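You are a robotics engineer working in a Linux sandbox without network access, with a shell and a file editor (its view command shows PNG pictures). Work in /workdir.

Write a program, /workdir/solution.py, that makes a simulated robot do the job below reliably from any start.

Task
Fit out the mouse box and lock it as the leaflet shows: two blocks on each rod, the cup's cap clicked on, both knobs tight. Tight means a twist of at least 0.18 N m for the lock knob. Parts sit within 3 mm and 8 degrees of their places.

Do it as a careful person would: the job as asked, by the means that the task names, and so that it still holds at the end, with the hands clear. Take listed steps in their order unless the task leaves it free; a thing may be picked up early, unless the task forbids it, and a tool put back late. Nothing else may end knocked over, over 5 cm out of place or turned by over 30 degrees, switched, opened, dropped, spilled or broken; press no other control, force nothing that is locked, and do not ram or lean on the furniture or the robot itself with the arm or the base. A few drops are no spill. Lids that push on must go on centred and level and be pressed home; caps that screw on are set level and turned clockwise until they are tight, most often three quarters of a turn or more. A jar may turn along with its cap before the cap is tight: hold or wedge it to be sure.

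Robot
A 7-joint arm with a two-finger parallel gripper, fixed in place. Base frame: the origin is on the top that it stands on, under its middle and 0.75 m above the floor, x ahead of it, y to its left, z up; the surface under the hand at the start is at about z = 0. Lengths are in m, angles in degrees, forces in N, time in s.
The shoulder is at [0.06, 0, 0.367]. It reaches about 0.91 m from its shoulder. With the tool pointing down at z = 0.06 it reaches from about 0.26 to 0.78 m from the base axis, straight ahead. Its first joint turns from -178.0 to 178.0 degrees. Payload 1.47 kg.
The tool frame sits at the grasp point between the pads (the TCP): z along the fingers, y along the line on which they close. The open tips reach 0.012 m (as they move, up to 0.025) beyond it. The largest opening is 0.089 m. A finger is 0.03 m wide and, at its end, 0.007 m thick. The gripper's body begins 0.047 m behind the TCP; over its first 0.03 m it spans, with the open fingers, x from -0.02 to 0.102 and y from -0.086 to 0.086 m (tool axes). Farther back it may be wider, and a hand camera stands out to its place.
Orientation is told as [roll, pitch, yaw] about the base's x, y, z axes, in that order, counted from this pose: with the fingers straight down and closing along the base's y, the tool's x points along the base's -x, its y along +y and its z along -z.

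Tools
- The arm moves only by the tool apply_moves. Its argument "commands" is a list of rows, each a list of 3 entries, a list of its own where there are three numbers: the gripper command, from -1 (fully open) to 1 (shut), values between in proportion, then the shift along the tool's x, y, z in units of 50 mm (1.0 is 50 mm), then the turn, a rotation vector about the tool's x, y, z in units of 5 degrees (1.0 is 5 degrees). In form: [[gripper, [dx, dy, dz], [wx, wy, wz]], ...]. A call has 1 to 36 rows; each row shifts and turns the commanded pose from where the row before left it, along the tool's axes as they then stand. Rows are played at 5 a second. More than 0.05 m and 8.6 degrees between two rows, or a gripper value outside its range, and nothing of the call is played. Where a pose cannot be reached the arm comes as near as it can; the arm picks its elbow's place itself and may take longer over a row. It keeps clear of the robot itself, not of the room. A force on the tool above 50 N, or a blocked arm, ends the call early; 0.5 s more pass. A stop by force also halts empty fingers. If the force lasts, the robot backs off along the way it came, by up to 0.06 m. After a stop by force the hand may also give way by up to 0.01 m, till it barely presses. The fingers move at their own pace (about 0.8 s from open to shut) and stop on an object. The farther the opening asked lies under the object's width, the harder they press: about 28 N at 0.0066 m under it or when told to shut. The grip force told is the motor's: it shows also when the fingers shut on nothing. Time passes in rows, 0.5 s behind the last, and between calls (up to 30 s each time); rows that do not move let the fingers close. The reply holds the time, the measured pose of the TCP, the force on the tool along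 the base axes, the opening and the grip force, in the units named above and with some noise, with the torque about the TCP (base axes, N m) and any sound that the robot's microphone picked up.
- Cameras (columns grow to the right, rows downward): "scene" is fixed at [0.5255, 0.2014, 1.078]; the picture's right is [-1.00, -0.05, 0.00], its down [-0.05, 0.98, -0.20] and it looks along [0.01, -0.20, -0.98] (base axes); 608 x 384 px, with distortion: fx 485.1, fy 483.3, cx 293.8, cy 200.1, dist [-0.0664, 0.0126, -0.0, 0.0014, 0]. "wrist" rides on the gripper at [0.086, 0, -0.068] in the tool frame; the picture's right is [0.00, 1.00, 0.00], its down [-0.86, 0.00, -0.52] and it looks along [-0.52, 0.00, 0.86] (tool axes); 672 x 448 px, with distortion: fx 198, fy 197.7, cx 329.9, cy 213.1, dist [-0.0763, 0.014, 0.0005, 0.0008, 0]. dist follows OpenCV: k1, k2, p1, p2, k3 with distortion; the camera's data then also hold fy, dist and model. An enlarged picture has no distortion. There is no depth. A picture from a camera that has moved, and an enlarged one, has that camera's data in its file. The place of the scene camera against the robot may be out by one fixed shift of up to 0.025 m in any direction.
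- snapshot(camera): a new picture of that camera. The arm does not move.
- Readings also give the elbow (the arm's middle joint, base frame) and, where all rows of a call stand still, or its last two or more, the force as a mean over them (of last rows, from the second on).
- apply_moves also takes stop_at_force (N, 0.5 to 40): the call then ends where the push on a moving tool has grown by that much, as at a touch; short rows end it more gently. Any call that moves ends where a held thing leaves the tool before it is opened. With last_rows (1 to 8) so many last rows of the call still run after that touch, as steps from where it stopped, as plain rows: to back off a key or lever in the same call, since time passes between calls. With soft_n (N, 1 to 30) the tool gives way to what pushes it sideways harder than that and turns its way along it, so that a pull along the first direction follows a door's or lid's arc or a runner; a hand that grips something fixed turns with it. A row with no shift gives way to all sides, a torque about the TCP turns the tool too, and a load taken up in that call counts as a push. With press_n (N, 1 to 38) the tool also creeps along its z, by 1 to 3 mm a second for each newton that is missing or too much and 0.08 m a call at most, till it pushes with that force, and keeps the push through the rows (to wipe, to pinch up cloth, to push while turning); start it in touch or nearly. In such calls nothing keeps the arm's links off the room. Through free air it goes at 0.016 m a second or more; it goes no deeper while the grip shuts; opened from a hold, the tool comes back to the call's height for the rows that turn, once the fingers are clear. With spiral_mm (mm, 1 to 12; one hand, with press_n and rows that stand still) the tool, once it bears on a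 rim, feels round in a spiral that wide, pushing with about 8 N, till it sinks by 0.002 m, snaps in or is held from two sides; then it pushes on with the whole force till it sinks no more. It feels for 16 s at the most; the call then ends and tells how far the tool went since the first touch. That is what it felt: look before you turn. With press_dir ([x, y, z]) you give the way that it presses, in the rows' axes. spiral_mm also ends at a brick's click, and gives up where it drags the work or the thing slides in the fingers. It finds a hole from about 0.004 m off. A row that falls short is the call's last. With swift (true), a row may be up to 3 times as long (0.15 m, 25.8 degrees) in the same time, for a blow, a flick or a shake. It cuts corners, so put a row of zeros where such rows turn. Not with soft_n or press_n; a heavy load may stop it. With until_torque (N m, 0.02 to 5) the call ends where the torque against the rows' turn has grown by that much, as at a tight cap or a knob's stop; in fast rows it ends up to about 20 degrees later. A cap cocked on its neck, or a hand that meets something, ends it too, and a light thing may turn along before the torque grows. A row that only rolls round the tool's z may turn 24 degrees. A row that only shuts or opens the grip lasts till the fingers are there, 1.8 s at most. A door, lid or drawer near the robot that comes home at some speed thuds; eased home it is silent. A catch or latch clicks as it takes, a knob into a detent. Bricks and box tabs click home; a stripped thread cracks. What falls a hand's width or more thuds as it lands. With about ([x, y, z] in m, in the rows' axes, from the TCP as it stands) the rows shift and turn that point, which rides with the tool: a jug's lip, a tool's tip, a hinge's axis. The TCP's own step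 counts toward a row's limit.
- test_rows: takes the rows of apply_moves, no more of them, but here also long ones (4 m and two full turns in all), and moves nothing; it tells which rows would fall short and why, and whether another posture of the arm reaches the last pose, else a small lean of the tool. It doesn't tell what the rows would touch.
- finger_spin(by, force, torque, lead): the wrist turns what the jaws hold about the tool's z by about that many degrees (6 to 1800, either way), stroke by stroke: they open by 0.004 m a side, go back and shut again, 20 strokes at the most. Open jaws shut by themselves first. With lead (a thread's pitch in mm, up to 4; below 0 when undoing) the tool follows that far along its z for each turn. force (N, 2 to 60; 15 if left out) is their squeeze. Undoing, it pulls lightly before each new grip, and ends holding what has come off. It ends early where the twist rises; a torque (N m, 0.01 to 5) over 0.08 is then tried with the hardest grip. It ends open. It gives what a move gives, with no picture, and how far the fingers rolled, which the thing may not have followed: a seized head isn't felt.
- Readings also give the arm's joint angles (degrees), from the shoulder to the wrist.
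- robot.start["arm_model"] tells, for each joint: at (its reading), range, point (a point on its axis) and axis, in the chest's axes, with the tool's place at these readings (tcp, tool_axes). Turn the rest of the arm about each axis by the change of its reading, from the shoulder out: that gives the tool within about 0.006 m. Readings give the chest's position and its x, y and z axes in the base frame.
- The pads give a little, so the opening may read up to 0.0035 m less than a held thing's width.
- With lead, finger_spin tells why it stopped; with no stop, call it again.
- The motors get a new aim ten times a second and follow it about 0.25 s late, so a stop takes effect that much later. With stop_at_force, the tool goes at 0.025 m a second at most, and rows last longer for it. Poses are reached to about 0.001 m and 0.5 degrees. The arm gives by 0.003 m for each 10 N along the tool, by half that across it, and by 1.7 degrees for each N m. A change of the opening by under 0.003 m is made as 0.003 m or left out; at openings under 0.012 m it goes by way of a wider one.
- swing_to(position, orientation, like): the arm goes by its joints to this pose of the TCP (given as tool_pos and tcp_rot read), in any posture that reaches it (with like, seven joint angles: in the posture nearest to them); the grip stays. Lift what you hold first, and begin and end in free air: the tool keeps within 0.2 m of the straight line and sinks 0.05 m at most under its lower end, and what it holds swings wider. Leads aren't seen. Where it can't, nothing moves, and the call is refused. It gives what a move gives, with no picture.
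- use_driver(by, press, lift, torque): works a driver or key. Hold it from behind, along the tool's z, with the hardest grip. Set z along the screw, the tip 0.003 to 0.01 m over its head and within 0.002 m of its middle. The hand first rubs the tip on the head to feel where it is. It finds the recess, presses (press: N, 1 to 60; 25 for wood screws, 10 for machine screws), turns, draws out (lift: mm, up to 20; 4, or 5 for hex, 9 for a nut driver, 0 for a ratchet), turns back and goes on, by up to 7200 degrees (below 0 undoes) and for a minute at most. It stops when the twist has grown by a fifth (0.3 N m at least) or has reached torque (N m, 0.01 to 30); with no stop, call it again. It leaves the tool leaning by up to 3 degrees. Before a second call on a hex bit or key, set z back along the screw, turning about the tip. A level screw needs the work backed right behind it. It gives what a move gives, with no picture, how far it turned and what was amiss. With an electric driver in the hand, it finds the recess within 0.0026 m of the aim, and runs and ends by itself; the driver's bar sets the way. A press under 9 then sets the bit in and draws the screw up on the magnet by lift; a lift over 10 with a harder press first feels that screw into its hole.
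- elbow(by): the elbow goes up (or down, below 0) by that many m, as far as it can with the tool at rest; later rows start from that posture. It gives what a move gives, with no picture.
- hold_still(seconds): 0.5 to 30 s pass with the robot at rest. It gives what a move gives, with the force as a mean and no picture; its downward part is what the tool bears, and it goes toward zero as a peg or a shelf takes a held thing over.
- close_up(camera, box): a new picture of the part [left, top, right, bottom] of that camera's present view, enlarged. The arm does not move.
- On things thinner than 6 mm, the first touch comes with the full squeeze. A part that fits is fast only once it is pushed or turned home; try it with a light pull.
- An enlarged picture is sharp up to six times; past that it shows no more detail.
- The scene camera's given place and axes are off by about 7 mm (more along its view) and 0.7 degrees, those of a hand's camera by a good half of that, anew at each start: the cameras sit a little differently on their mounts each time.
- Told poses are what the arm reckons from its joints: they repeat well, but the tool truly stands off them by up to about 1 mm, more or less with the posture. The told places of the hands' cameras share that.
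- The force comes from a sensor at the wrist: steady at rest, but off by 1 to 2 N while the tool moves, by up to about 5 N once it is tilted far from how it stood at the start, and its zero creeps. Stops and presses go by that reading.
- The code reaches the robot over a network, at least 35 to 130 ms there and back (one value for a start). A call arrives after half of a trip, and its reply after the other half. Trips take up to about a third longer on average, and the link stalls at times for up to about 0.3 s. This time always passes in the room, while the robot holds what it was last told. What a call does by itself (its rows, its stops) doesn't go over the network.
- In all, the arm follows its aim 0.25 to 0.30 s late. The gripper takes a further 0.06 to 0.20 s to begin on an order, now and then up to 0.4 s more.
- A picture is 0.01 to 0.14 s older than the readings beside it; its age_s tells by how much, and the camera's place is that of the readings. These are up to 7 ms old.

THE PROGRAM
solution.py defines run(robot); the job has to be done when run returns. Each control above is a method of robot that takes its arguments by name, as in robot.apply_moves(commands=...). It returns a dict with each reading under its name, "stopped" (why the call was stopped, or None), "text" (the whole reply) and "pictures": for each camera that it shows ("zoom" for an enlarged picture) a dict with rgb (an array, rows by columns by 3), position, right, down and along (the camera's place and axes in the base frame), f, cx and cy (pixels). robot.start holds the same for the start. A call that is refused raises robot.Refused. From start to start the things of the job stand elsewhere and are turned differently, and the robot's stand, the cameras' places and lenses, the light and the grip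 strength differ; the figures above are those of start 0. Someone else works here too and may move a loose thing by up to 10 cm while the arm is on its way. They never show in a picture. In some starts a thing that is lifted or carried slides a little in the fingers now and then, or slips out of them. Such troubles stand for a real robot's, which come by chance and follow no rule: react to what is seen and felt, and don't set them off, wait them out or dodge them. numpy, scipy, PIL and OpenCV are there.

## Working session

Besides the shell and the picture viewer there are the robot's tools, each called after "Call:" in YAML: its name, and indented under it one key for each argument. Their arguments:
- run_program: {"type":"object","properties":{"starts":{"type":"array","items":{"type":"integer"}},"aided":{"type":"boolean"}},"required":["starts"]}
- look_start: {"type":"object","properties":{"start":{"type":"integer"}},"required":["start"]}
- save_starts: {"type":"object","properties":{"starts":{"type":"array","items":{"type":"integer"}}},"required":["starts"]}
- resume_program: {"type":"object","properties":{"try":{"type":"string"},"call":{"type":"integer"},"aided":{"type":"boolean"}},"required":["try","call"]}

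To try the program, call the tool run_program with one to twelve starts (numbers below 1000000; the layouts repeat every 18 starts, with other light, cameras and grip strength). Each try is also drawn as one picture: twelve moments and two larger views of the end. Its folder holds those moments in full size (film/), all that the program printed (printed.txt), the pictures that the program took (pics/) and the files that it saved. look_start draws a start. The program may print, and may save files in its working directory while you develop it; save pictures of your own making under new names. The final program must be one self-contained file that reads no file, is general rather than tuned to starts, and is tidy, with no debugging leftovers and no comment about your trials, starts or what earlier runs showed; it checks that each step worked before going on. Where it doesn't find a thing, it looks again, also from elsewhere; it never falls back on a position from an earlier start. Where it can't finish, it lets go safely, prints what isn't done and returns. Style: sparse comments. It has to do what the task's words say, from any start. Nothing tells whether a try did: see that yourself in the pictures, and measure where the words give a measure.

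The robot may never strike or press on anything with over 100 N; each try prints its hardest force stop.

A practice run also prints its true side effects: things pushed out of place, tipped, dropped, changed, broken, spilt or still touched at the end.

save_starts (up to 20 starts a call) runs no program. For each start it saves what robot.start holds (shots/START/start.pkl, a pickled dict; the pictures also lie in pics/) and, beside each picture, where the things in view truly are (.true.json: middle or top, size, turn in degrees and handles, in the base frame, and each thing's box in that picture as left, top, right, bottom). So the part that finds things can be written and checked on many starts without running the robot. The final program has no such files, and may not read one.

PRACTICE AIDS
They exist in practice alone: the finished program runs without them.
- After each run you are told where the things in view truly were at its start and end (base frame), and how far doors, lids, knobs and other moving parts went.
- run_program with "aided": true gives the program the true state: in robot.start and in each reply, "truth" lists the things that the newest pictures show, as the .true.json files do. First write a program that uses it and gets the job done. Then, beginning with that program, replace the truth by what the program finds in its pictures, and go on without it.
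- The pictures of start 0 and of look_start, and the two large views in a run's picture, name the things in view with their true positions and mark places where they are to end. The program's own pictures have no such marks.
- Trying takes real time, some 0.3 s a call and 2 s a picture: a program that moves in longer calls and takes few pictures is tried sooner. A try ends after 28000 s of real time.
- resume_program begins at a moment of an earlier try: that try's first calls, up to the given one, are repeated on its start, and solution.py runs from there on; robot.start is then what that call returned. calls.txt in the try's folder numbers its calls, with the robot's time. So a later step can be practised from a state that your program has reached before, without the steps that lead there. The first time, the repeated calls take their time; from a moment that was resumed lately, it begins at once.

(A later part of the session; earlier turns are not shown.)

Call:
run_program:
  starts: [90,91,92,93,94,95,96,97,98,99,100,101]
  aided: true

```text
start 90: the program ran to its end; ended at 375 s after 242 calls; force stops 0; side effects: none; picture: runs/050_start90/film.png
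truly, at the start (base frame, m): baffle middle [0.627, 0.015, 0.03], turned 180.0 degrees; bait rod middle [0.38, -0.21, 0.029], turned 180.0 degrees; bait block middle [0.383, -0.065, 0.013], turned -35.0 degrees; bait block middle [0.706, -0.02, 0.013], turned -45.0 degrees; baffle middle [0.503, 0.015, 0.03], turned 180.0 degrees; bait rod middle [0.325, -0.21, 0.029], turned 180.0 degrees; bait block middle [0.418, 0.026, 0.013], turned 166.0 degrees; bait block middle [0.311, -0.127, 0.013], turned 98.0 degrees; lure cup middle [0.574, 0.067, 0.018], turned 99.0 degrees; box lid middle [0.844, -0.048, 0.017], turned 80.0 degrees; lock knob middle [0.216, -0.174, 0.014], turned -108.0 degrees; lock knob middle [0.216, -0.103, 0.014], turned 19.0 degrees; vented cap middle [0.279, -0.052, 0.01], turned -100.0 degrees; mouse box kit board middle [0.565, -0.09, 0.01], turned 180.0 degrees
truly, at the end (base frame, m): baffle middle [0.627, 0.015, 0.03], turned 180.0 degrees; bait rod middle [0.5, -0.165, 0.055], turned 144.0 degrees; bait block middle [0.383, -0.065, 0.013], turned -35.0 degrees; bait block middle [0.706, -0.02, 0.013], turned -45.0 degrees; baffle middle [0.503, 0.015, 0.03], turned 180.0 degrees; bait rod middle [0.63, -0.165, 0.055], turned -157.0 degrees; bait block middle [0.418, 0.026, 0.013], turned 166.0 degrees; bait block middle [0.311, -0.127, 0.013], turned 98.0 degrees; lure cup middle [0.574, 0.067, 0.018], turned 99.0 degrees; box lid middle [0.844, -0.048, 0.017], turned 80.0 degrees; lock knob middle [0.216, -0.174, 0.014], turned -108.0 degrees; lock knob middle [0.216, -0.103, 0.014], turned 19.0 degrees; vented cap middle [0.279, -0.052, 0.01], turned -100.0 degrees; mouse box middle [0.565, -0.135, 0.051], turned 180.0 degrees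; mouse box kit board middle [0.565, -0.09, 0.01], turned 180.0 degrees; leaflet middle [0.325, -0.37, 0.133], turned 180.0 degrees
truly, parts that move: blue cold water paddle turns from 0 (shut) to 20 (open) degrees: -0 at the start, -0 to -0 on the way, -0 at the end; red hot water paddle turns from 0 (shut) to 20 (open) degrees: -0 at the start, -0 to -0 on the way, -0 at the end
[68] INJECT rod 0.06
[69] the rod slipped out
[125] the rod was set down to be gripped anew
[147] INJECT rod 0.31
[148] the rod slipped out
[169] the rod was not between the fingers
[196] the rod was set down to be gripped anew
[242] The box is fitted out and locked.
calls 242 pics 60 cpu 81 rss 344

start 91: the program ran to its end; ended at 236 s after 160 calls; force stops 0; side effects: none; picture: runs/050_start91/film.png
truly, at the start (base frame, m): baffle middle [0.433, 0.454, 0.03], turned -135.0 degrees; bait rod middle [0.417, 0.12, 0.029], turned -135.0 degrees; bait block middle [0.359, 0.17, 0.013], turned -153.0 degrees; bait block middle [0.283, 0.269, 0.013], turned 38.0 degrees; baffle middle [0.345, 0.366, 0.03], turned -135.0 degrees; bait rod middle [0.378, 0.081, 0.029], turned -135.0 degrees; bait block middle [0.327, 0.122, 0.013], turned -135.0 degrees; bait block middle [0.3, 0.214, 0.013], turned 172.0 degrees; lure cup middle [0.238, 0.324, 0.018], turned -14.0 degrees; box lid middle [0.65, 0.509, 0.017], turned -45.0 degrees; lock knob middle [0.283, 0.078, 0.014], turned -135.0 degrees; lock knob middle [0.222, 0.089, 0.014], turned -77.0 degrees; vented cap middle [0.212, 0.219, 0.01], turned -135.0 degrees; leaflet middle [0.491, -0.032, 0.133], turned -135.0 degrees; old toothbrush middle [0.191, -0.064, 0.008], turned -131.0 degrees; spray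 bottle middle [0.103, -0.202, 0.135], turned -65.0 degrees
truly, at the end (base frame, m): baffle middle [0.433, 0.454, 0.03], turned -135.0 degrees; bait rod middle [0.562, 0.329, 0.055], turned -88.0 degrees; bait block middle [0.359, 0.17, 0.013], turned -153.0 degrees; bait block middle [0.283, 0.269, 0.013], turned 38.0 degrees; baffle middle [0.345, 0.366, 0.03], turned -135.0 degrees; bait rod middle [0.47, 0.237, 0.055], turned 123.0 degrees; bait block middle [0.327, 0.122, 0.013], turned -135.0 degrees; bait block middle [0.3, 0.214, 0.013], turned 172.0 degrees; lure cup middle [0.238, 0.324, 0.018], turned -14.0 degrees; box lid middle [0.65, 0.509, 0.017], turned -45.0 degrees; lock knob middle [0.283, 0.078, 0.014], turned -135.0 degrees; lock knob middle [0.222, 0.089, 0.014], turned -77.0 degrees; vented cap middle [0.212, 0.219, 0.01], turned -135.0 degrees; mouse box middle [0.495, 0.304, 0.051], turned -135.0 degrees; mouse box kit board middle [0.463, 0.336, 0.01], turned -135.0 degrees; leaflet middle [0.491, -0.032, 0.133], turned -135.0 degrees
truly, parts that move: blue cold water paddle turns from 0 (shut) to 20 (open) degrees: -0 at the start, -0 to -0 on the way, -0 at the end; red hot water paddle turns from 0 (shut) to 20 (open) degrees: -0 at the start, -0 to -0 on the way, -0 at the end
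[66] INJECT rod 0.16
[67] the rod slipped out
[114] INJECT rod 0.27
[115] the rod slipped out
[160] The box is fitted out and locked.
calls 160 pics 43 cpu 43 rss 341

start 92: the program ran to its end; ended at 258 s after 168 calls; force stops 0; side effects: none; picture: runs/050_start92/film.png
truly, at the start (base frame, m): baffle middle [0.397, 0.419, 0.03], turned -135.0 degrees; bait rod middle [0.382, 0.085, 0.029], turned -135.0 degrees; bait block middle [0.326, 0.134, 0.013], turned 113.0 degrees; bait block middle [0.247, 0.141, 0.013], turned 81.0 degrees; baffle middle [0.31, 0.331, 0.03], turned -135.0 degrees; bait rod middle [0.343, 0.046, 0.029], turned -135.0 degrees; bait block middle [0.307, 0.074, 0.013], turned -157.0 degrees; bait block middle [0.273, 0.246, 0.013], turned 71.0 degrees; lure cup middle [0.304, 0.397, 0.018], turned -175.0 degrees; box lid middle [0.674, 0.463, 0.017], turned -48.0 degrees; lock knob middle [0.241, 0.021, 0.014], turned -91.0 degrees; lock knob middle [0.206, 0.062, 0.014], turned -3.0 degrees; vented cap middle [0.177, 0.184, 0.01], turned -135.0 degrees; mouse box middle [0.46, 0.269, 0.051], turned -135.0 degrees; mouse box kit board middle [0.428, 0.301, 0.01], turned -135.0 degrees
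truly, at the end (base frame, m): baffle middle [0.397, 0.419, 0.03], turned -135.0 degrees; bait rod middle [0.527, 0.293, 0.055], turned -112.0 degrees; bait block middle [0.326, 0.134, 0.013], turned 113.0 degrees; bait block middle [0.247, 0.141, 0.013], turned 81.0 degrees; baffle middle [0.31, 0.331, 0.03], turned -135.0 degrees; bait rod middle [0.435, 0.202, 0.055], turned 133.0 degrees; bait block middle [0.307, 0.074, 0.013], turned -157.0 degrees; bait block middle [0.273, 0.246, 0.013], turned 71.0 degrees; lure cup middle [0.304, 0.397, 0.018], turned -175.0 degrees; box lid middle [0.674, 0.463, 0.017], turned -48.0 degrees; lock knob middle [0.241, 0.021, 0.014], turned -91.0 degrees; lock knob middle [0.206, 0.062, 0.014], turned -3.0 degrees; vented cap middle [0.177, 0.184, 0.01], turned -135.0 degrees; mouse box middle [0.46, 0.269, 0.051], turned -135.0 degrees; mouse box kit board middle [0.428, 0.301, 0.01], turned -135.0 degrees; leaflet middle [0.456, -0.067, 0.133], turned -135.0 degrees
truly, parts that move: blue cold water paddle turns from 0 (shut) to 20 (open) degrees: -0 at the start, -0 to -0 on the way, -0 at the end; red hot water paddle turns from 0 (shut) to 20 (open) degrees: -0 at the start, -0 to -0 on the way, -0 at the end
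[72] INJECT rod 0.06
[73] the rod slipped out
[121] INJECT rod 0.13
[122] the rod slipped out
[168] The box is fitted out and locked.
calls 168 pics 43 cpu 36 rss 337

start 93: the program ran to its end; ended at 516 s after 331 calls; force stops 0; side effects: none; picture: runs/050_start93/film.png
truly, at the start (base frame, m): baffle middle [0.433, 0.454, 0.03], turned -135.0 degrees; bait rod middle [0.417, 0.12, 0.029], turned -135.0 degrees; bait block middle [0.267, 0.27, 0.013], turned -78.0 degrees; bait block middle [0.329, 0.234, 0.013], turned 51.0 degrees; baffle middle [0.345, 0.366, 0.03], turned -135.0 degrees; bait rod middle [0.378, 0.081, 0.029], turned -135.0 degrees; bait block middle [0.347, 0.158, 0.013], turned -73.0 degrees; bait block middle [0.233, 0.314, 0.013], turned -62.0 degrees; lure cup middle [0.272, 0.361, 0.018], turned -27.0 degrees; box lid middle [0.65, 0.509, 0.017], turned -45.0 degrees; lock knob middle [0.304, 0.052, 0.014], turned -17.0 degrees; lock knob middle [0.253, 0.14, 0.014], turned 91.0 degrees; vented cap middle [0.212, 0.219, 0.01], turned -135.0 degrees; mouse box kit board middle [0.463, 0.336, 0.01], turned -135.0 degrees; mouse box middle [0.495, 0.304, 0.051], turned -135.0 degrees
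truly, at the end (base frame, m): baffle middle [0.433, 0.454, 0.03], turned -135.0 degrees; bait rod middle [0.489, 0.15, 0.008], turned -117.0 degrees; bait block middle [0.267, 0.27, 0.013], turned -78.0 degrees; bait block middle [0.329, 0.234, 0.013], turned 51.0 degrees; baffle middle [0.345, 0.366, 0.03], turned -135.0 degrees; bait block middle [0.347, 0.158, 0.013], turned -73.0 degrees; bait block middle [0.233, 0.314, 0.013], turned -62.0 degrees; lure cup middle [0.272, 0.361, 0.018], turned -27.0 degrees; box lid middle [0.65, 0.509, 0.017], turned -45.0 degrees; lock knob middle [0.304, 0.052, 0.014], turned -17.0 degrees; lock knob middle [0.253, 0.14, 0.014], turned 91.0 degrees; vented cap middle [0.212, 0.219, 0.01], turned -135.0 degrees; old toothbrush middle [0.191, -0.064, 0.008], turned -131.0 degrees; mouse box kit board middle [0.463, 0.336, 0.01], turned -135.0 degrees; mouse box middle [0.495, 0.304, 0.051], turned -135.0 degrees; leaflet middle [0.491, -0.032, 0.133], turned -135.0 degrees
truly, parts that move: blue cold water paddle turns from 0 (shut) to 20 (open) degrees: -0 at the start, -0 to -0 on the way, -0 at the end; spray bottle trigger turns from 0 (shut) to 20 (open) degrees: -0 at the start, -0 to -0 on the way, -0 at the end; red hot water paddle turns from 0 (shut) to 20 (open) degrees: -0 at the start, -0 to -0 on the way, -0 at the end
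[68] INJECT rod 0.26
[69] the rod slipped out
[118] the rod was not between the fingers
[157] the rod could not be gripped where it lay
[178] the rod was not between the fingers
^^^^^^^^^^
  File "solution.py", line 1723, in sightings
    top = self.view(centre, np.clip(2.1 * radius, 0.2, 0.36), radius + 0.01, direction)
  File "solution.py", line 1549, in view
    self.go(goal)
    ~~~~~~~^^^^^^
  File "solution.py", line 1523, in go
    stopped = self.arm.follow(self.route(goal, in_hand=self.in_hand))
  File "solution.py", line 1148, in follow
    self.reading = self.robot.apply_moves(commands=rows[i:i + 36], **options)
                   ~~~~~~~~~~~~~~~~~~~~~~^^^^^^^^^^^^^^^^^^^^^^^^^^^^^^^^^^^^
  File "solution.py", line 2176, in call
    if _T.n > _T.cap: raise RuntimeError('call cap')
                      ^^^^^^^^^^^^^^^^^^^^^^^^^^^^^^
RuntimeError: call cap

calls 331 pics 96 cpu 135 rss 773

start 94: the program ran to its end; ended at 207 s after 159 calls; force stops 0; side effects: none; picture: runs/050_start94/film.png
truly, at the start (base frame, m): baffle middle [0.433, 0.454, 0.03], turned -135.0 degrees; bait block middle [0.316, 0.193, 0.013], turned -140.0 degrees; bait block middle [0.414, 0.497, 0.013], turned -159.0 degrees; baffle middle [0.345, 0.366, 0.03], turned -135.0 degrees; bait rod middle [0.378, 0.081, 0.029], turned -135.0 degrees; bait block middle [0.35, 0.152, 0.013], turned 137.0 degrees; bait block middle [0.368, 0.438, 0.013], turned 107.0 degrees; lure cup middle [0.25, 0.313, 0.018], turned -135.0 degrees; box lid middle [0.651, 0.509, 0.017], turned -45.0 degrees; lock knob middle [0.286, 0.045, 0.014], turned 78.0 degrees; lock knob middle [0.239, 0.122, 0.014], turned -135.0 degrees; vented cap middle [0.212, 0.219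, 0.01], turned -135.0 degrees
truly, at the end (base frame, m): baffle middle [0.433, 0.454, 0.03], turned -135.0 degrees; bait rod middle [0.562, 0.329, 0.055], turned -118.0 degrees; bait block middle [0.316, 0.193, 0.013], turned -140.0 degrees; bait block middle [0.414, 0.497, 0.013], turned -159.0 degrees; baffle middle [0.345, 0.366, 0.03], turned -135.0 degrees; bait rod middle [0.47, 0.237, 0.055], turned -112.0 degrees; bait block middle [0.35, 0.152, 0.013], turned 137.0 degrees; bait block middle [0.368, 0.438, 0.013], turned 107.0 degrees; lure cup middle [0.25, 0.313, 0.018], turned -135.0 degrees; box lid middle [0.651, 0.509, 0.017], turned -45.0 degrees; lock knob middle [0.286, 0.045, 0.014], turned 78.0 degrees; lock knob middle [0.239, 0.122, 0.014], turned -135.0 degrees; vented cap middle [0.212, 0.219, 0.01], turned -135.0 degrees; mouse box middle [0.495, 0.304, 0.051], turned -135.0 degrees; mouse box kit board middle [0.463, 0.336, 0.01], turned -135.0 degrees; leaflet middle [0.491, -0.032, 0.133], turned -135.0 degrees
truly, parts that move: blue cold water paddle turns from 0 (shut) to 20 (open) degrees: -0 at the start, -0 to -0 on the way, -0 at the end; red hot water paddle turns from 0 (shut) to 20 (open) degrees: -0 at the start, -0 to -0 on the way, -0 at the end
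[67] INJECT rod 0.16
[68] the rod slipped out
[122] INJECT rod 0.54
[123] the rod slipped out
[159] The box is fitted out and locked.
calls 159 pics 43 cpu 38 rss 343

start 95: the program ran to its end; ended at 523 s after 298 calls; force stops 0; side effects: none; picture: runs/050_start95/film.png
truly, at the start (base frame, m): baffle middle [0.433, 0.454, 0.03], turned -135.0 degrees; bait rod middle [0.417, 0.12, 0.029], turned -135.0 degrees; bait block middle [0.378, 0.186, 0.013], turned -9.0 degrees; bait block middle [0.234, 0.296, 0.013], turned 177.0 degrees; baffle middle [0.345, 0.366, 0.03], turned -135.0 degrees; bait rod middle [0.378, 0.081, 0.029], turned -135.0 degrees; bait block middle [0.327, 0.122, 0.013], turned -135.0 degrees; bait block middle [0.298, 0.17, 0.013], turned -77.0 degrees; lure cup middle [0.269, 0.254, 0.018], turned -115.0 degrees; box lid middle [0.678, 0.477, 0.017], turned -44.0 degrees; lock knob middle [0.269, 0.038, 0.014], turned -95.0 degrees; lock knob middle [0.239, 0.122, 0.014], turned -135.0 degrees; vented cap middle [0.222, 0.191, 0.01], turned -58.0 degrees; mouse box middle [0.495, 0.304, 0.051], turned -135.0 degrees; mouse box kit board middle [0.463, 0.336, 0.01], turned -135.0 degrees; leaflet middle [0.491, -0.032, 0.133], turned -135.0 degrees
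truly, at the end (base frame, m): baffle middle [0.433, 0.454, 0.03], turned -135.0 degrees; bait rod middle [0.47, 0.237, 0.055], turned 60.0 degrees; bait block middle [0.378, 0.186, 0.013], turned -9.0 degrees; bait block middle [0.234, 0.296, 0.013], turned 177.0 degrees; baffle middle [0.345, 0.366, 0.03], turned -135.0 degrees; bait rod middle [0.562, 0.329, 0.055], turned -98.0 degrees; bait block middle [0.327, 0.122, 0.013], turned -135.0 degrees; bait block middle [0.298, 0.17, 0.013], turned -77.0 degrees; lure cup middle [0.269, 0.254, 0.018], turned -115.0 degrees; box lid middle [0.678, 0.478, 0.017], turned -44.0 degrees; lock knob middle [0.269, 0.038, 0.014], turned -95.0 degrees; lock knob middle [0.239, 0.122, 0.014], turned -135.0 degrees; vented cap middle [0.222, 0.191, 0.01], turned -58.0 degrees; mouse box middle [0.495, 0.304, 0.051], turned -135.0 degrees; mouse box kit board middle [0.463, 0.336, 0.01], turned -135.0 degrees; leaflet middle [0.491, -0.032, 0.133], turned -135.0 degrees
truly, parts that move: blue cold water paddle turns from 0 (shut) to 20 (open) degrees: -0 at the start, -0 to -0 on the way, -0 at the end; red hot water paddle turns from 0 (shut) to 20 (open) degrees: -0 at the start, -0 to -0 on the way, -0 at the end; spray bottle trigger turns from 0 (shut) to 20 (open) degrees: -0 at the start, -0 to -0 on the way, -0 at the end
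[67] INJECT rod 0.27
[68] the rod slipped out
[106] the rod could not be gripped where it lay
[128] the rod could not be gripped where it lay
[149] the rod could not be gripped where it lay
[171] the rod could not be gripped where it lay
[192] the rod could not be gripped where it lay
[213] the rod could not be gripped where it lay
[241] the rod was set down to be gripped anew
[262] INJECT rod 0.11
[263] the rod slipped out
[298] The box is fitted out and locked.
calls 298 pics 70 cpu 153 rss 761

start 96: the program ran to its end; ended at 268 s after 180 calls; force stops 0; side effects: none; picture: runs/050_start96/film.png
truly, at the start (base frame, m): baffle middle [0.627, 0.015, 0.03], turned 180.0 degrees; bait rod middle [0.38, -0.21, 0.029], turned 180.0 degrees; bait block middle [0.38, -0.145, 0.013], turned 180.0 degrees; bait block middle [0.703, 0.024, 0.013], turned 13.0 degrees; baffle middle [0.503, 0.015, 0.03], turned 180.0 degrees; bait rod middle [0.325, -0.21, 0.029], turned 180.0 degrees; bait block middle [0.333, 0.069, 0.013], turned 19.0 degrees; bait block middle [0.318, -0.083, 0.013], turned 180.0 degrees; lure cup middle [0.544, 0.063, 0.018], turned 37.0 degrees; box lid middle [0.82, -0.1, 0.017], turned -90.0 degrees; lock knob middle [0.266, -0.169, 0.014], turned 124.0 degrees; lock knob middle [0.255, -0.083, 0.014], turned 180.0 degrees; vented cap middle [0.305, 0.005, 0.01], turned 180.0 degrees; leaflet middle [0.325, -0.37, 0.133], turned 180.0 degrees; blue cold water paddle middle [0.648, -0.45, 0.2], turned to -0.0 degrees (shut 0.0, open 20.0); mouse box middle [0.565, -0.135, 0.051], turned 180.0 degrees
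truly, at the end (base frame, m): baffle middle [0.627, 0.015, 0.03], turned 180.0 degrees; bait rod middle [0.5, -0.165, 0.055], turned 39.0 degrees; bait block middle [0.38, -0.145, 0.013], turned 180.0 degrees; bait block middle [0.703, 0.024, 0.013], turned 13.0 degrees; baffle middle [0.503, 0.015, 0.03], turned 180.0 degrees; bait rod middle [0.63, -0.165, 0.055], turned -146.0 degrees; bait block middle [0.333, 0.069, 0.013], turned 19.0 degrees; bait block middle [0.318, -0.083, 0.013], turned 180.0 degrees; lure cup middle [0.544, 0.063, 0.018], turned 37.0 degrees; box lid middle [0.82, -0.1, 0.017], turned -90.0 degrees; lock knob middle [0.266, -0.169, 0.014], turned 124.0 degrees; lock knob middle [0.255, -0.083, 0.014], turned 180.0 degrees; vented cap middle [0.305, 0.005, 0.01], turned 180.0 degrees; mouse box middle [0.565, -0.135, 0.051], turned 180.0 degrees; mouse box kit board middle [0.565, -0.09, 0.01], turned 180.0 degrees; leaflet middle [0.325, -0.37, 0.133], turned 180.0 degrees
truly, parts that move: blue cold water paddle turns from 0 (shut) to 20 (open) degrees: -0 at the start, -0 to -0 on the way, -0 at the end; red hot water paddle turns from 0 (shut) to 20 (open) degrees: -0 at the start, -0 to -0 on the way, -0 at the end; spray bottle trigger turns from 0 (shut) to 20 (open) degrees: -0 at the start, -0 to -0 on the way, -0 at the end
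[68] INJECT rod 0.27
[69] the rod slipped out
[143] INJECT rod 0.13
[144] the rod slipped out
[180] The box is fitted out and locked.
calls 180 pics 46 cpu 52 rss 349

start 97: the program ran to its end; ended at 527 s after 331 calls; force stops 1, the hardest at 50 N; side effects: none; picture: runs/050_start97/film.png
truly, at the start (base frame, m): baffle middle [0.627, 0.015, 0.03], turned 180.0 degrees; bait rod middle [0.38, -0.21, 0.029], turned 180.0 degrees; bait block middle [0.396, -0.083, 0.013], turned 129.0 degrees; bait block middle [0.478, -0.019, 0.013], turned 79.0 degrees; baffle middle [0.503, 0.015, 0.03], turned 180.0 degrees; bait rod middle [0.325, -0.21, 0.029], turned 180.0 degrees; bait block middle [0.318, -0.145, 0.013], turned 180.0 degrees; bait block middle [0.355, 0.028, 0.013], turned -128.0 degrees; lure cup middle [0.517, 0.056, 0.018], turned -52.0 degrees; box lid middle [0.82, -0.1, 0.017], turned -90.0 degrees; lock knob middle [0.25, -0.132, 0.014], turned -168.0 degrees; lock knob middle [0.255, -0.083, 0.014], turned 180.0 degrees; vented cap middle [0.295, -0.027, 0.01], turned -86.0 degrees; leaflet middle [0.325, -0.37, 0.133], turned 180.0 degrees; old toothbrush middle [0.09, -0.18, 0.008], turned -176.0 degrees; blue cold water paddle middle [0.648, -0.45, 0.2], turned to -0.0 degrees (shut 0.0, open 20.0)
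truly, at the end (base frame, m): baffle middle [0.627, -0.001, 0.029], turned -179.0 degrees; bait rod middle [0.319, -0.224, 0.008], turned 155.0 degrees; bait block middle [0.398, -0.101, 0.013], turned 130.0 degrees; bait block middle [0.478, -0.035, 0.013], turned 81.0 degrees; baffle middle [0.511, 0.0, 0.03], turned -179.0 degrees; bait rod middle [0.634, -0.178, 0.055], turned -149.0 degrees; bait block middle [0.321, -0.165, 0.013], turned -179.0 degrees; bait block middle [0.355, 0.008, 0.013], turned -127.0 degrees; lure cup middle [0.516, 0.041, 0.018], turned -51.0 degrees; box lid middle [0.822, -0.109, 0.017], turned -89.0 degrees; lock knob middle [0.253, -0.154, 0.014], turned -167.0 degrees; lock knob middle [0.257, -0.105, 0.014], turned -179.0 degrees; vented cap middle [0.296, -0.048, 0.01], turned -85.0 degrees; mouse box middle [0.568, -0.149, 0.051], turned -179.0 degrees; mouse box kit board middle [0.567, -0.105, 0.01], turned -179.0 degrees; leaflet middle [0.327, -0.376, 0.133], turned -179.0 degrees
truly, parts that move: blue cold water paddle turns from 0 (shut) to 20 (open) degrees: -0 at the start, -0 to -0 on the way, -0 at the end; red hot water paddle turns from 0 (shut) to 20 (open) degrees: -0 at the start, -0 to -0 on the way, -0 at the end
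[68] INJECT rod 0.06
[69] the rod slipped out
[123] the rod was set down to be gripped anew
[154] INJECT rod 0.12
[155] the rod slipped out
[195] the arm was stopped: stopped in row 9: the force on the tool passed its limit at 50 N (the readings are from after the stop); the commanded pose is now the measured one
[210] the rod is not where it was put
[229] the rod was not between the fingers
[257] the rod was not between the fingers
ution.py", line 1692, in inspect
    views.append(self.view(point, max(0.19, 2 * half), half, direction))
                 ~~~~~~~~~^^^^^^^^^^^^^^^^^^^^^^^^^^^^^^^^^^^^^^^^^^^^^
  File "solution.py", line 1548, in view
    if arm.reaches(self.route(goal)):
       ~~~~~~~~~~~^^^^^^^^^^^^^^^^^^
  File "solution.py", line 1140, in reaches
    return 'would fall short' not in self.robot.test_rows(commands=self.rows(poses, self.tool))
                                     ~~~~~~~~~~~~~~~~~~~~^^^^^^^^^^^^^^^^^^^^^^^^^^^^^^^^^^^^^^
  File "solution.py", line 2176, in call
    if _T.n > _T.cap: raise RuntimeError('call cap')
                      ^^^^^^^^^^^^^^^^^^^^^^^^^^^^^^
RuntimeError: call cap

calls 331 pics 92 cpu 116 rss 342

start 98: the program ran to its end; ended at 405 s after 270 calls; force stops 0; side effects: none; picture: runs/050_start98/film.png
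truly, at the start (base frame, m): baffle middle [0.433, 0.454, 0.03], turned -135.0 degrees; bait rod middle [0.417, 0.12, 0.029], turned -135.0 degrees; bait block middle [0.208, 0.286, 0.013], turned 117.0 degrees; bait block middle [0.349, 0.186, 0.013], turned -21.0 degrees; baffle middle [0.345, 0.366, 0.03], turned -135.0 degrees; bait rod middle [0.378, 0.081, 0.029], turned -135.0 degrees; bait block middle [0.327, 0.122, 0.013], turned -135.0 degrees; bait block middle [0.269, 0.204, 0.013], turned -17.0 degrees; lure cup middle [0.26, 0.311, 0.018], turned -29.0 degrees; box lid middle [0.65, 0.509, 0.017], turned -45.0 degrees; lock knob middle [0.308, 0.069, 0.014], turned -102.0 degrees; lock knob middle [0.26, 0.109, 0.014], turned 122.0 degrees; vented cap middle [0.212, 0.219, 0.01], turned -135.0 degrees; mouse box kit board middle [0.463, 0.336, 0.01], turned -135.0 degrees
truly, at the end (base frame, m): baffle middle [0.433, 0.454, 0.03], turned -135.0 degrees; bait rod middle [0.47, 0.237, 0.055], turned 168.0 degrees; bait block middle [0.208, 0.286, 0.013], turned 117.0 degrees; bait block middle [0.349, 0.186, 0.013], turned -21.0 degrees; baffle middle [0.344, 0.365, 0.03], turned -136.0 degrees; bait rod middle [0.562, 0.329, 0.055], turned -119.0 degrees; bait block middle [0.327, 0.122, 0.013], turned -135.0 degrees; bait block middle [0.269, 0.204, 0.013], turned -17.0 degrees; lure cup middle [0.26, 0.311, 0.018], turned -29.0 degrees; box lid middle [0.65, 0.509, 0.017], turned -45.0 degrees; lock knob middle [0.308, 0.069, 0.014], turned -102.0 degrees; lock knob middle [0.26, 0.109, 0.014], turned 122.0 degrees; vented cap middle [0.212, 0.219, 0.01], turned -135.0 degrees; mouse box middle [0.495, 0.304, 0.051], turned -135.0 degrees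; mouse box kit board middle [0.463, 0.336, 0.01], turned -135.0 degrees; leaflet middle [0.491, -0.032, 0.133], turned -135.0 degrees
truly, parts that move: blue cold water paddle turns from 0 (shut) to 20 (open) degrees: -0 at the start, -0 to -0 on the way, -0 at the end; red hot water paddle turns from 0 (shut) to 20 (open) degrees: -0 at the start, -0 to -0 on the way, -0 at the end
[68] INJECT rod 0.32
[69] the rod slipped out
[124] the rod was set down to be gripped anew
[145] the rod was not between the fingers
[174] the rod was set down to be gripped anew
[193] INJECT rod 0.30
[194] the rod slipped out
[223] the rod was set down to be gripped anew
[270] The box is fitted out and locked.
calls 270 pics 66 cpu 89 rss 342

start 99: the program ran to its end; ended at 297 s after 202 calls; force stops 0; side effects: none; picture: runs/050_start99/film.png
truly, at the start (base frame, m): baffle middle [0.433, 0.454, 0.03], turned -135.0 degrees; bait block middle [0.387, 0.159, 0.013], turned -127.0 degrees; bait block middle [0.223, 0.31, 0.013], turned 39.0 degrees; baffle middle [0.345, 0.366, 0.03], turned -135.0 degrees; bait rod middle [0.378, 0.081, 0.029], turned -135.0 degrees; bait block middle [0.322, 0.132, 0.013], turned -168.0 degrees; bait block middle [0.284, 0.166, 0.013], turned -135.0 degrees; lure cup middle [0.284, 0.245, 0.018], turned 138.0 degrees; box lid middle [0.662, 0.546, 0.017], turned -50.0 degrees; lock knob middle [0.281, 0.042, 0.014], turned -37.0 degrees; lock knob middle [0.239, 0.122, 0.014], turned -135.0 degrees; vented cap middle [0.212, 0.219, 0.01], turned -135.0 degrees
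truly, at the end (base frame, m): baffle middle [0.433, 0.454, 0.03], turned -135.0 degrees; bait rod middle [0.47, 0.237, 0.055], turned -10.0 degrees; bait block middle [0.387, 0.159, 0.013], turned -127.0 degrees; bait block middle [0.223, 0.31, 0.013], turned 39.0 degrees; baffle middle [0.345, 0.366, 0.03], turned -135.0 degrees; bait rod middle [0.562, 0.329, 0.055], turned -121.0 degrees; bait block middle [0.322, 0.132, 0.013], turned -168.0 degrees; bait block middle [0.283, 0.166, 0.013], turned -135.0 degrees; lure cup middle [0.283, 0.245, 0.018], turned 138.0 degrees; box lid middle [0.662, 0.546, 0.017], turned -50.0 degrees; lock knob middle [0.281, 0.042, 0.014], turned -37.0 degrees; lock knob middle [0.239, 0.122, 0.014], turned -135.0 degrees; vented cap middle [0.212, 0.219, 0.01], turned -135.0 degrees; mouse box middle [0.495, 0.304, 0.051], turned -135.0 degrees; mouse box kit board middle [0.463, 0.336, 0.01], turned -135.0 degrees; leaflet middle [0.491, -0.032, 0.133], turned -135.0 degrees
truly, parts that move: blue cold water paddle turns from 0 (shut) to 20 (open) degrees: -0 at the start, -0 to -0 on the way, -0 at the end; red hot water paddle turns from 0 (shut) to 20 (open) degrees: -0 at the start, -0 to -0 on the way, -0 at the end
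[68] INJECT rod 0.06
[69] the rod slipped out
[125] the rod was set down to be gripped anew
[155] INJECT rod 0.04
[156] the rod slipped out
[202] The box is fitted out and locked.
calls 202 pics 53 cpu 63 rss 336

start 100: the program ran to its end; ended at 503 s after 331 calls; force stops 0; side effects: none; picture: runs/050_start100/film.png
truly, at the start (base frame, m): baffle middle [0.433, 0.454, 0.03], turned -135.0 degrees; bait rod middle [0.417, 0.12, 0.029], turned -135.0 degrees; bait block middle [0.368, 0.435, 0.013], turned -148.0 degrees; bait block middle [0.267, 0.363, 0.013], turned 92.0 degrees; baffle middle [0.345, 0.366, 0.03], turned -135.0 degrees; bait rod middle [0.378, 0.081, 0.029], turned -135.0 degrees; bait block middle [0.293, 0.158, 0.013], turned -171.0 degrees; bait block middle [0.245, 0.307, 0.013], turned -82.0 degrees; lure cup middle [0.285, 0.248, 0.018], turned 144.0 degrees; box lid middle [0.67, 0.538, 0.017], turned -40.0 degrees; lock knob middle [0.273, 0.067, 0.014], turned -58.0 degrees; lock knob middle [0.239, 0.122, 0.014], turned -135.0 degrees; vented cap middle [0.237, 0.2, 0.01], turned 5.0 degrees; mouse box kit board middle [0.463, 0.336, 0.01], turned -135.0 degrees; mouse box middle [0.495, 0.304, 0.051], turned -135.0 degrees
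truly, at the end (base frame, m): baffle middle [0.433, 0.454, 0.03], turned -135.0 degrees; bait rod middle [0.466, 0.171, 0.051], turned -94.0 degrees; bait block middle [0.368, 0.435, 0.013], turned -148.0 degrees; bait block middle [0.267, 0.363, 0.013], turned 92.0 degrees; baffle middle [0.345, 0.366, 0.03], turned -135.0 degrees; bait rod middle [0.378, 0.081, 0.029], turned -135.0 degrees; bait block middle [0.293, 0.158, 0.013], turned -171.0 degrees; bait block middle [0.245, 0.307, 0.013], turned -82.0 degrees; lure cup middle [0.285, 0.248, 0.018], turned 144.0 degrees; box lid middle [0.67, 0.538, 0.017], turned -40.0 degrees; lock knob middle [0.273, 0.067, 0.014], turned -58.0 degrees; lock knob middle [0.239, 0.122, 0.014], turned -135.0 degrees; vented cap middle [0.237, 0.2, 0.01], turned 5.0 degrees; mouse box middle [0.495, 0.304, 0.051], turned -135.0 degrees; mouse box kit board middle [0.463, 0.336, 0.01], turned -135.0 degrees; leaflet middle [0.491, -0.032, 0.133], turned -135.0 degrees
truly, parts that move: blue cold water paddle turns from 0 (shut) to 20 (open) degrees: -0 at the start, -0 to -0 on the way, -0 at the end; red hot water paddle turns from 0 (shut) to 20 (open) degrees: -0 at the start, -0 to -0 on the way, -0 at the end; spray bottle trigger turns from 0 (shut) to 20 (open) degrees: -0 at the start, -0 to -0 on the way, -0 at the end
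[67] INJECT rod 0.32
[68] the rod slipped out
    views.append(self.view(point, max(0.19, 2 * half), half, direction))
                 ~~~~~~~~~^^^^^^^^^^^^^^^^^^^^^^^^^^^^^^^^^^^^^^^^^^^^^
  File "solution.py", line 1549, in view
    self.go(goal)
    ~~~~~~~^^^^^^
  File "solution.py", line 1523, in go
    stopped = self.arm.follow(self.route(goal, in_hand=self.in_hand))
  File "solution.py", line 1148, in follow
    self.reading = self.robot.apply_moves(commands=rows[i:i + 36], **options)
                   ~~~~~~~~~~~~~~~~~~~~~~^^^^^^^^^^^^^^^^^^^^^^^^^^^^^^^^^^^^
  File "solution.py", line 2176, in call
    if _T.n > _T.cap: raise RuntimeError('call cap')
                      ^^^^^^^^^^^^^^^^^^^^^^^^^^^^^^
RuntimeError: call cap

calls 331 pics 109 cpu 118 rss 340

start 101: the program ran to its end; ended at 533 s after 331 calls; force stops 0; side effects: none; picture: runs/050_start101/film.png
truly, at the start (base frame, m): baffle middle [0.433, 0.454, 0.03], turned -135.0 degrees; bait rod middle [0.417, 0.12, 0.029], turned -135.0 degrees; bait block middle [0.311, 0.296, 0.013], turned 129.0 degrees; bait block middle [0.257, 0.263, 0.013], turned 134.0 degrees; baffle middle [0.345, 0.366, 0.03], turned -135.0 degrees; bait rod middle [0.378, 0.081, 0.029], turned -135.0 degrees; bait block middle [0.289, 0.226, 0.013], turned 77.0 degrees; bait block middle [0.316, 0.145, 0.013], turned -50.0 degrees; lure cup middle [0.353, 0.436, 0.018], turned 119.0 degrees; box lid middle [0.65, 0.509, 0.017], turned -45.0 degrees; lock knob middle [0.316, 0.076, 0.014], turned -47.0 degrees; lock knob middle [0.21, 0.083, 0.012], turned 159.0 degrees; vented cap middle [0.223, 0.201, 0.01], turned -56.0 degrees; mouse box kit board middle [0.463, 0.336,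 0.01], turned -135.0 degrees; mouse box middle [0.495, 0.304, 0.051], turned -135.0 degrees
truly, at the end (base frame, m): baffle middle [0.433, 0.454, 0.03], turned -135.0 degrees; bait rod middle [0.325, 0.328, 0.008], turned -46.0 degrees; bait block middle [0.311, 0.295, 0.013], turned 129.0 degrees; bait block middle [0.257, 0.263, 0.013], turned 134.0 degrees; baffle middle [0.344, 0.368, 0.029], turned -135.0 degrees; bait rod middle [0.562, 0.329, 0.055], turned -121.0 degrees; bait block middle [0.289, 0.226, 0.013], turned 77.0 degrees; bait block middle [0.316, 0.145, 0.013], turned -50.0 degrees; lure cup middle [0.353, 0.436, 0.018], turned 119.0 degrees; box lid middle [0.65, 0.509, 0.017], turned -45.0 degrees; lock knob middle [0.316, 0.076, 0.014], turned -47.0 degrees; lock knob middle [0.21, 0.083, 0.012], turned 159.0 degrees; vented cap middle [0.223, 0.201, 0.01], turned -56.0 degrees; mouse box kit board middle [0.463, 0.336, 0.01], turned -135.0 degrees; mouse box middle [0.495, 0.304, 0.051], turned -135.0 degrees; leaflet middle [0.491, -0.032, 0.133], turned -135.0 degrees
truly, parts that move: blue cold water paddle turns from 0 (shut) to 20 (open) degrees: -0 at the start, -0 to -0 on the way, -0 at the end; red hot water paddle turns from 0 (shut) to 20 (open) degrees: -0 at the start, -0 to -0 on the way, -0 at the end
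[70] INJECT rod 0.16
[71] the rod slipped out
[118] the rod was not between the fingers
[147] the rod was set down to be gripped anew
[195] INJECT rod 0.26
[196] the rod slipped out
[263] the rod could not be gripped where it lay
[320] the rod could not be gripped where it lay
lf, direction))
                 ~~~~~~~~~^^^^^^^^^^^^^^^^^^^^^^^^^^^^^^^^^^^^^^^^^^^^^
  File "solution.py", line 1550, in view
    return arm.look(point, half)
           ~~~~~~~~^^^^^^^^^^^^^
  File "solution.py", line 2198, in w
    try: r = fn(s, *a, **k)
             ~~^^^^^^^^^^^^
  File "solution.py", line 1204, in look
    picture = self.robot.close_up(camera='wrist', box=[int(round(edge)) for edge in box])['pictures']['zoom']
              ~~~~~~~~~~~~~~~~~~~^^^^^^^^^^^^^^^^^^^^^^^^^^^^^^^^^^^^^^^^^^^^^^^^^^^^^^^^
  File "solution.py", line 2176, in call
    if _T.n > _T.cap: raise RuntimeError('call cap')
                      ^^^^^^^^^^^^^^^^^^^^^^^^^^^^^^
RuntimeError: call cap

calls 331 pics 91 cpu 130 rss 776
```

```bash
cd /workdir; ls -la solution.py dev/solution_045.py; cat dev/build.sh; diff -r dev/src dev/src_045; ls runs | tail -20
```

```text
-rw-r--r-- 1 agent agent 110259 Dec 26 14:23 dev/solution_045.py
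-rw-r--r-- 1 agent agent 120005 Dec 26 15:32 solution.py
#!/bin/bash
cd /workdir; cat dev/src/*.py > dev/lib.py
if [ "$1" = final ]; then cp dev/lib.py solution.py; else cat dev/lib.py dev/trace.py $(for f in "$@"; do echo dev/$f.py; done) > solution.py; fi
python -c "import ast;ast.parse(open('solution.py').read())"
diff -r dev/src/50_plan.py dev/src_045/50_plan.py
142a143
>     hand = hand_points(0)
147,167c148,150
<     tools[:, 2, 3] += alone.shortfall(carried(hand_points(0)[:150], tools))
<     return handiest(arm, tools, np.tile(apart(offsets, 0), len(turns)) / 0.008, relief)
< 
< 
< def pushing_poses(arm, part, relief, heading):
<     """The best poses of the closed hand on the ground behind a part, square to a heading, and their costs."""
<     tips, (way, side, _) = hand_points(0)[:150], turn(heading * UP).T
<     turns = Rotation.from_euler('yxz', grid([-20, 0, 20], [-15, 0, 15], heading + np.arange(0, 360, 90)), degrees=True)
<     offsets = np.outer([-0.008, -0.004, 0, 0.004, 0.008], side)
<     tools = np.array([rigid(R, part.at + offset - tip_reach(0) * R[:, 2])
<                       for R in turns.as_matrix() @ TOOL_DOWN for offset in offsets])
<     tools[:, 2, 3] += part.hull[:, 2].min() + 0.0015 - carried(tips, tools)[..., 2].min(1)
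<     alone = Relief.level(-1).plus([part.cloud])
<     for _ in range(45):
<         tools[alone.shortfall(carried(tips, tools), 2) > 0, :3, 3] -= MM * way
<     return handiest(arm, tools, np.tile(apart(offsets, 0), len(turns)) / 0.004 - 12, relief)
< 
< 
< def handiest(arm, tools, costs, relief):
<     costs = costs + angle(tools[:, :3, 2], -UP) / 15 + arm.strain(tools[:, :3, 3], tools[:, :3, :3])
<     costs += crowding(tools, hand_points(0)[::3], relief)
---
>     tools[:, 2, 3] += alone.shortfall(carried(hand[:150], tools))
>     costs = np.tile(apart(offsets, 0), len(turns)) / 0.008 + angle(tools[:, :3, 2], -UP) / 15
>     costs += arm.strain(tools[:, :3, 3], tools[:, :3, :3]) + crowding(tools, hand[::9], relief)
174c157
<     kind, (grips, ways), on_top = part.kind, grips_of(part.kind), fingertip_poses(arm, part, relief)
---
>     kind, (grips, ways), (tools, costs) = part.kind, grips_of(part.kind), fingertip_poses(arm, part, relief)
184,187c167
<     moves = [(*on_top, heading, spin) for heading in range(0, 360, 20) for spin in spins]
<     if kind is ROD:  # a fingertip on top of it often slips
<         moves += [(*pushing_poses(arm, part, relief, heading), heading, 0) for heading in range(0, 360, 10)]
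<     for tools, costs, heading, spin in moves:
---
>     for heading, spin in itertools.product(range(0, 360, 20), spins) if len(tools) else ():
189c169
<         for count in range(16 if len(tools) else 0):
---
>         for count in range(16):
045_start124
045_start125
045_start126
045_start127
046_start122
047_start109
048_start109
049_start109
050_start100
050_start101
050_start90
050_start91
050_start92
050_start93
050_start94
050_start95
050_start96
050_start97
050_start98
050_start99
```

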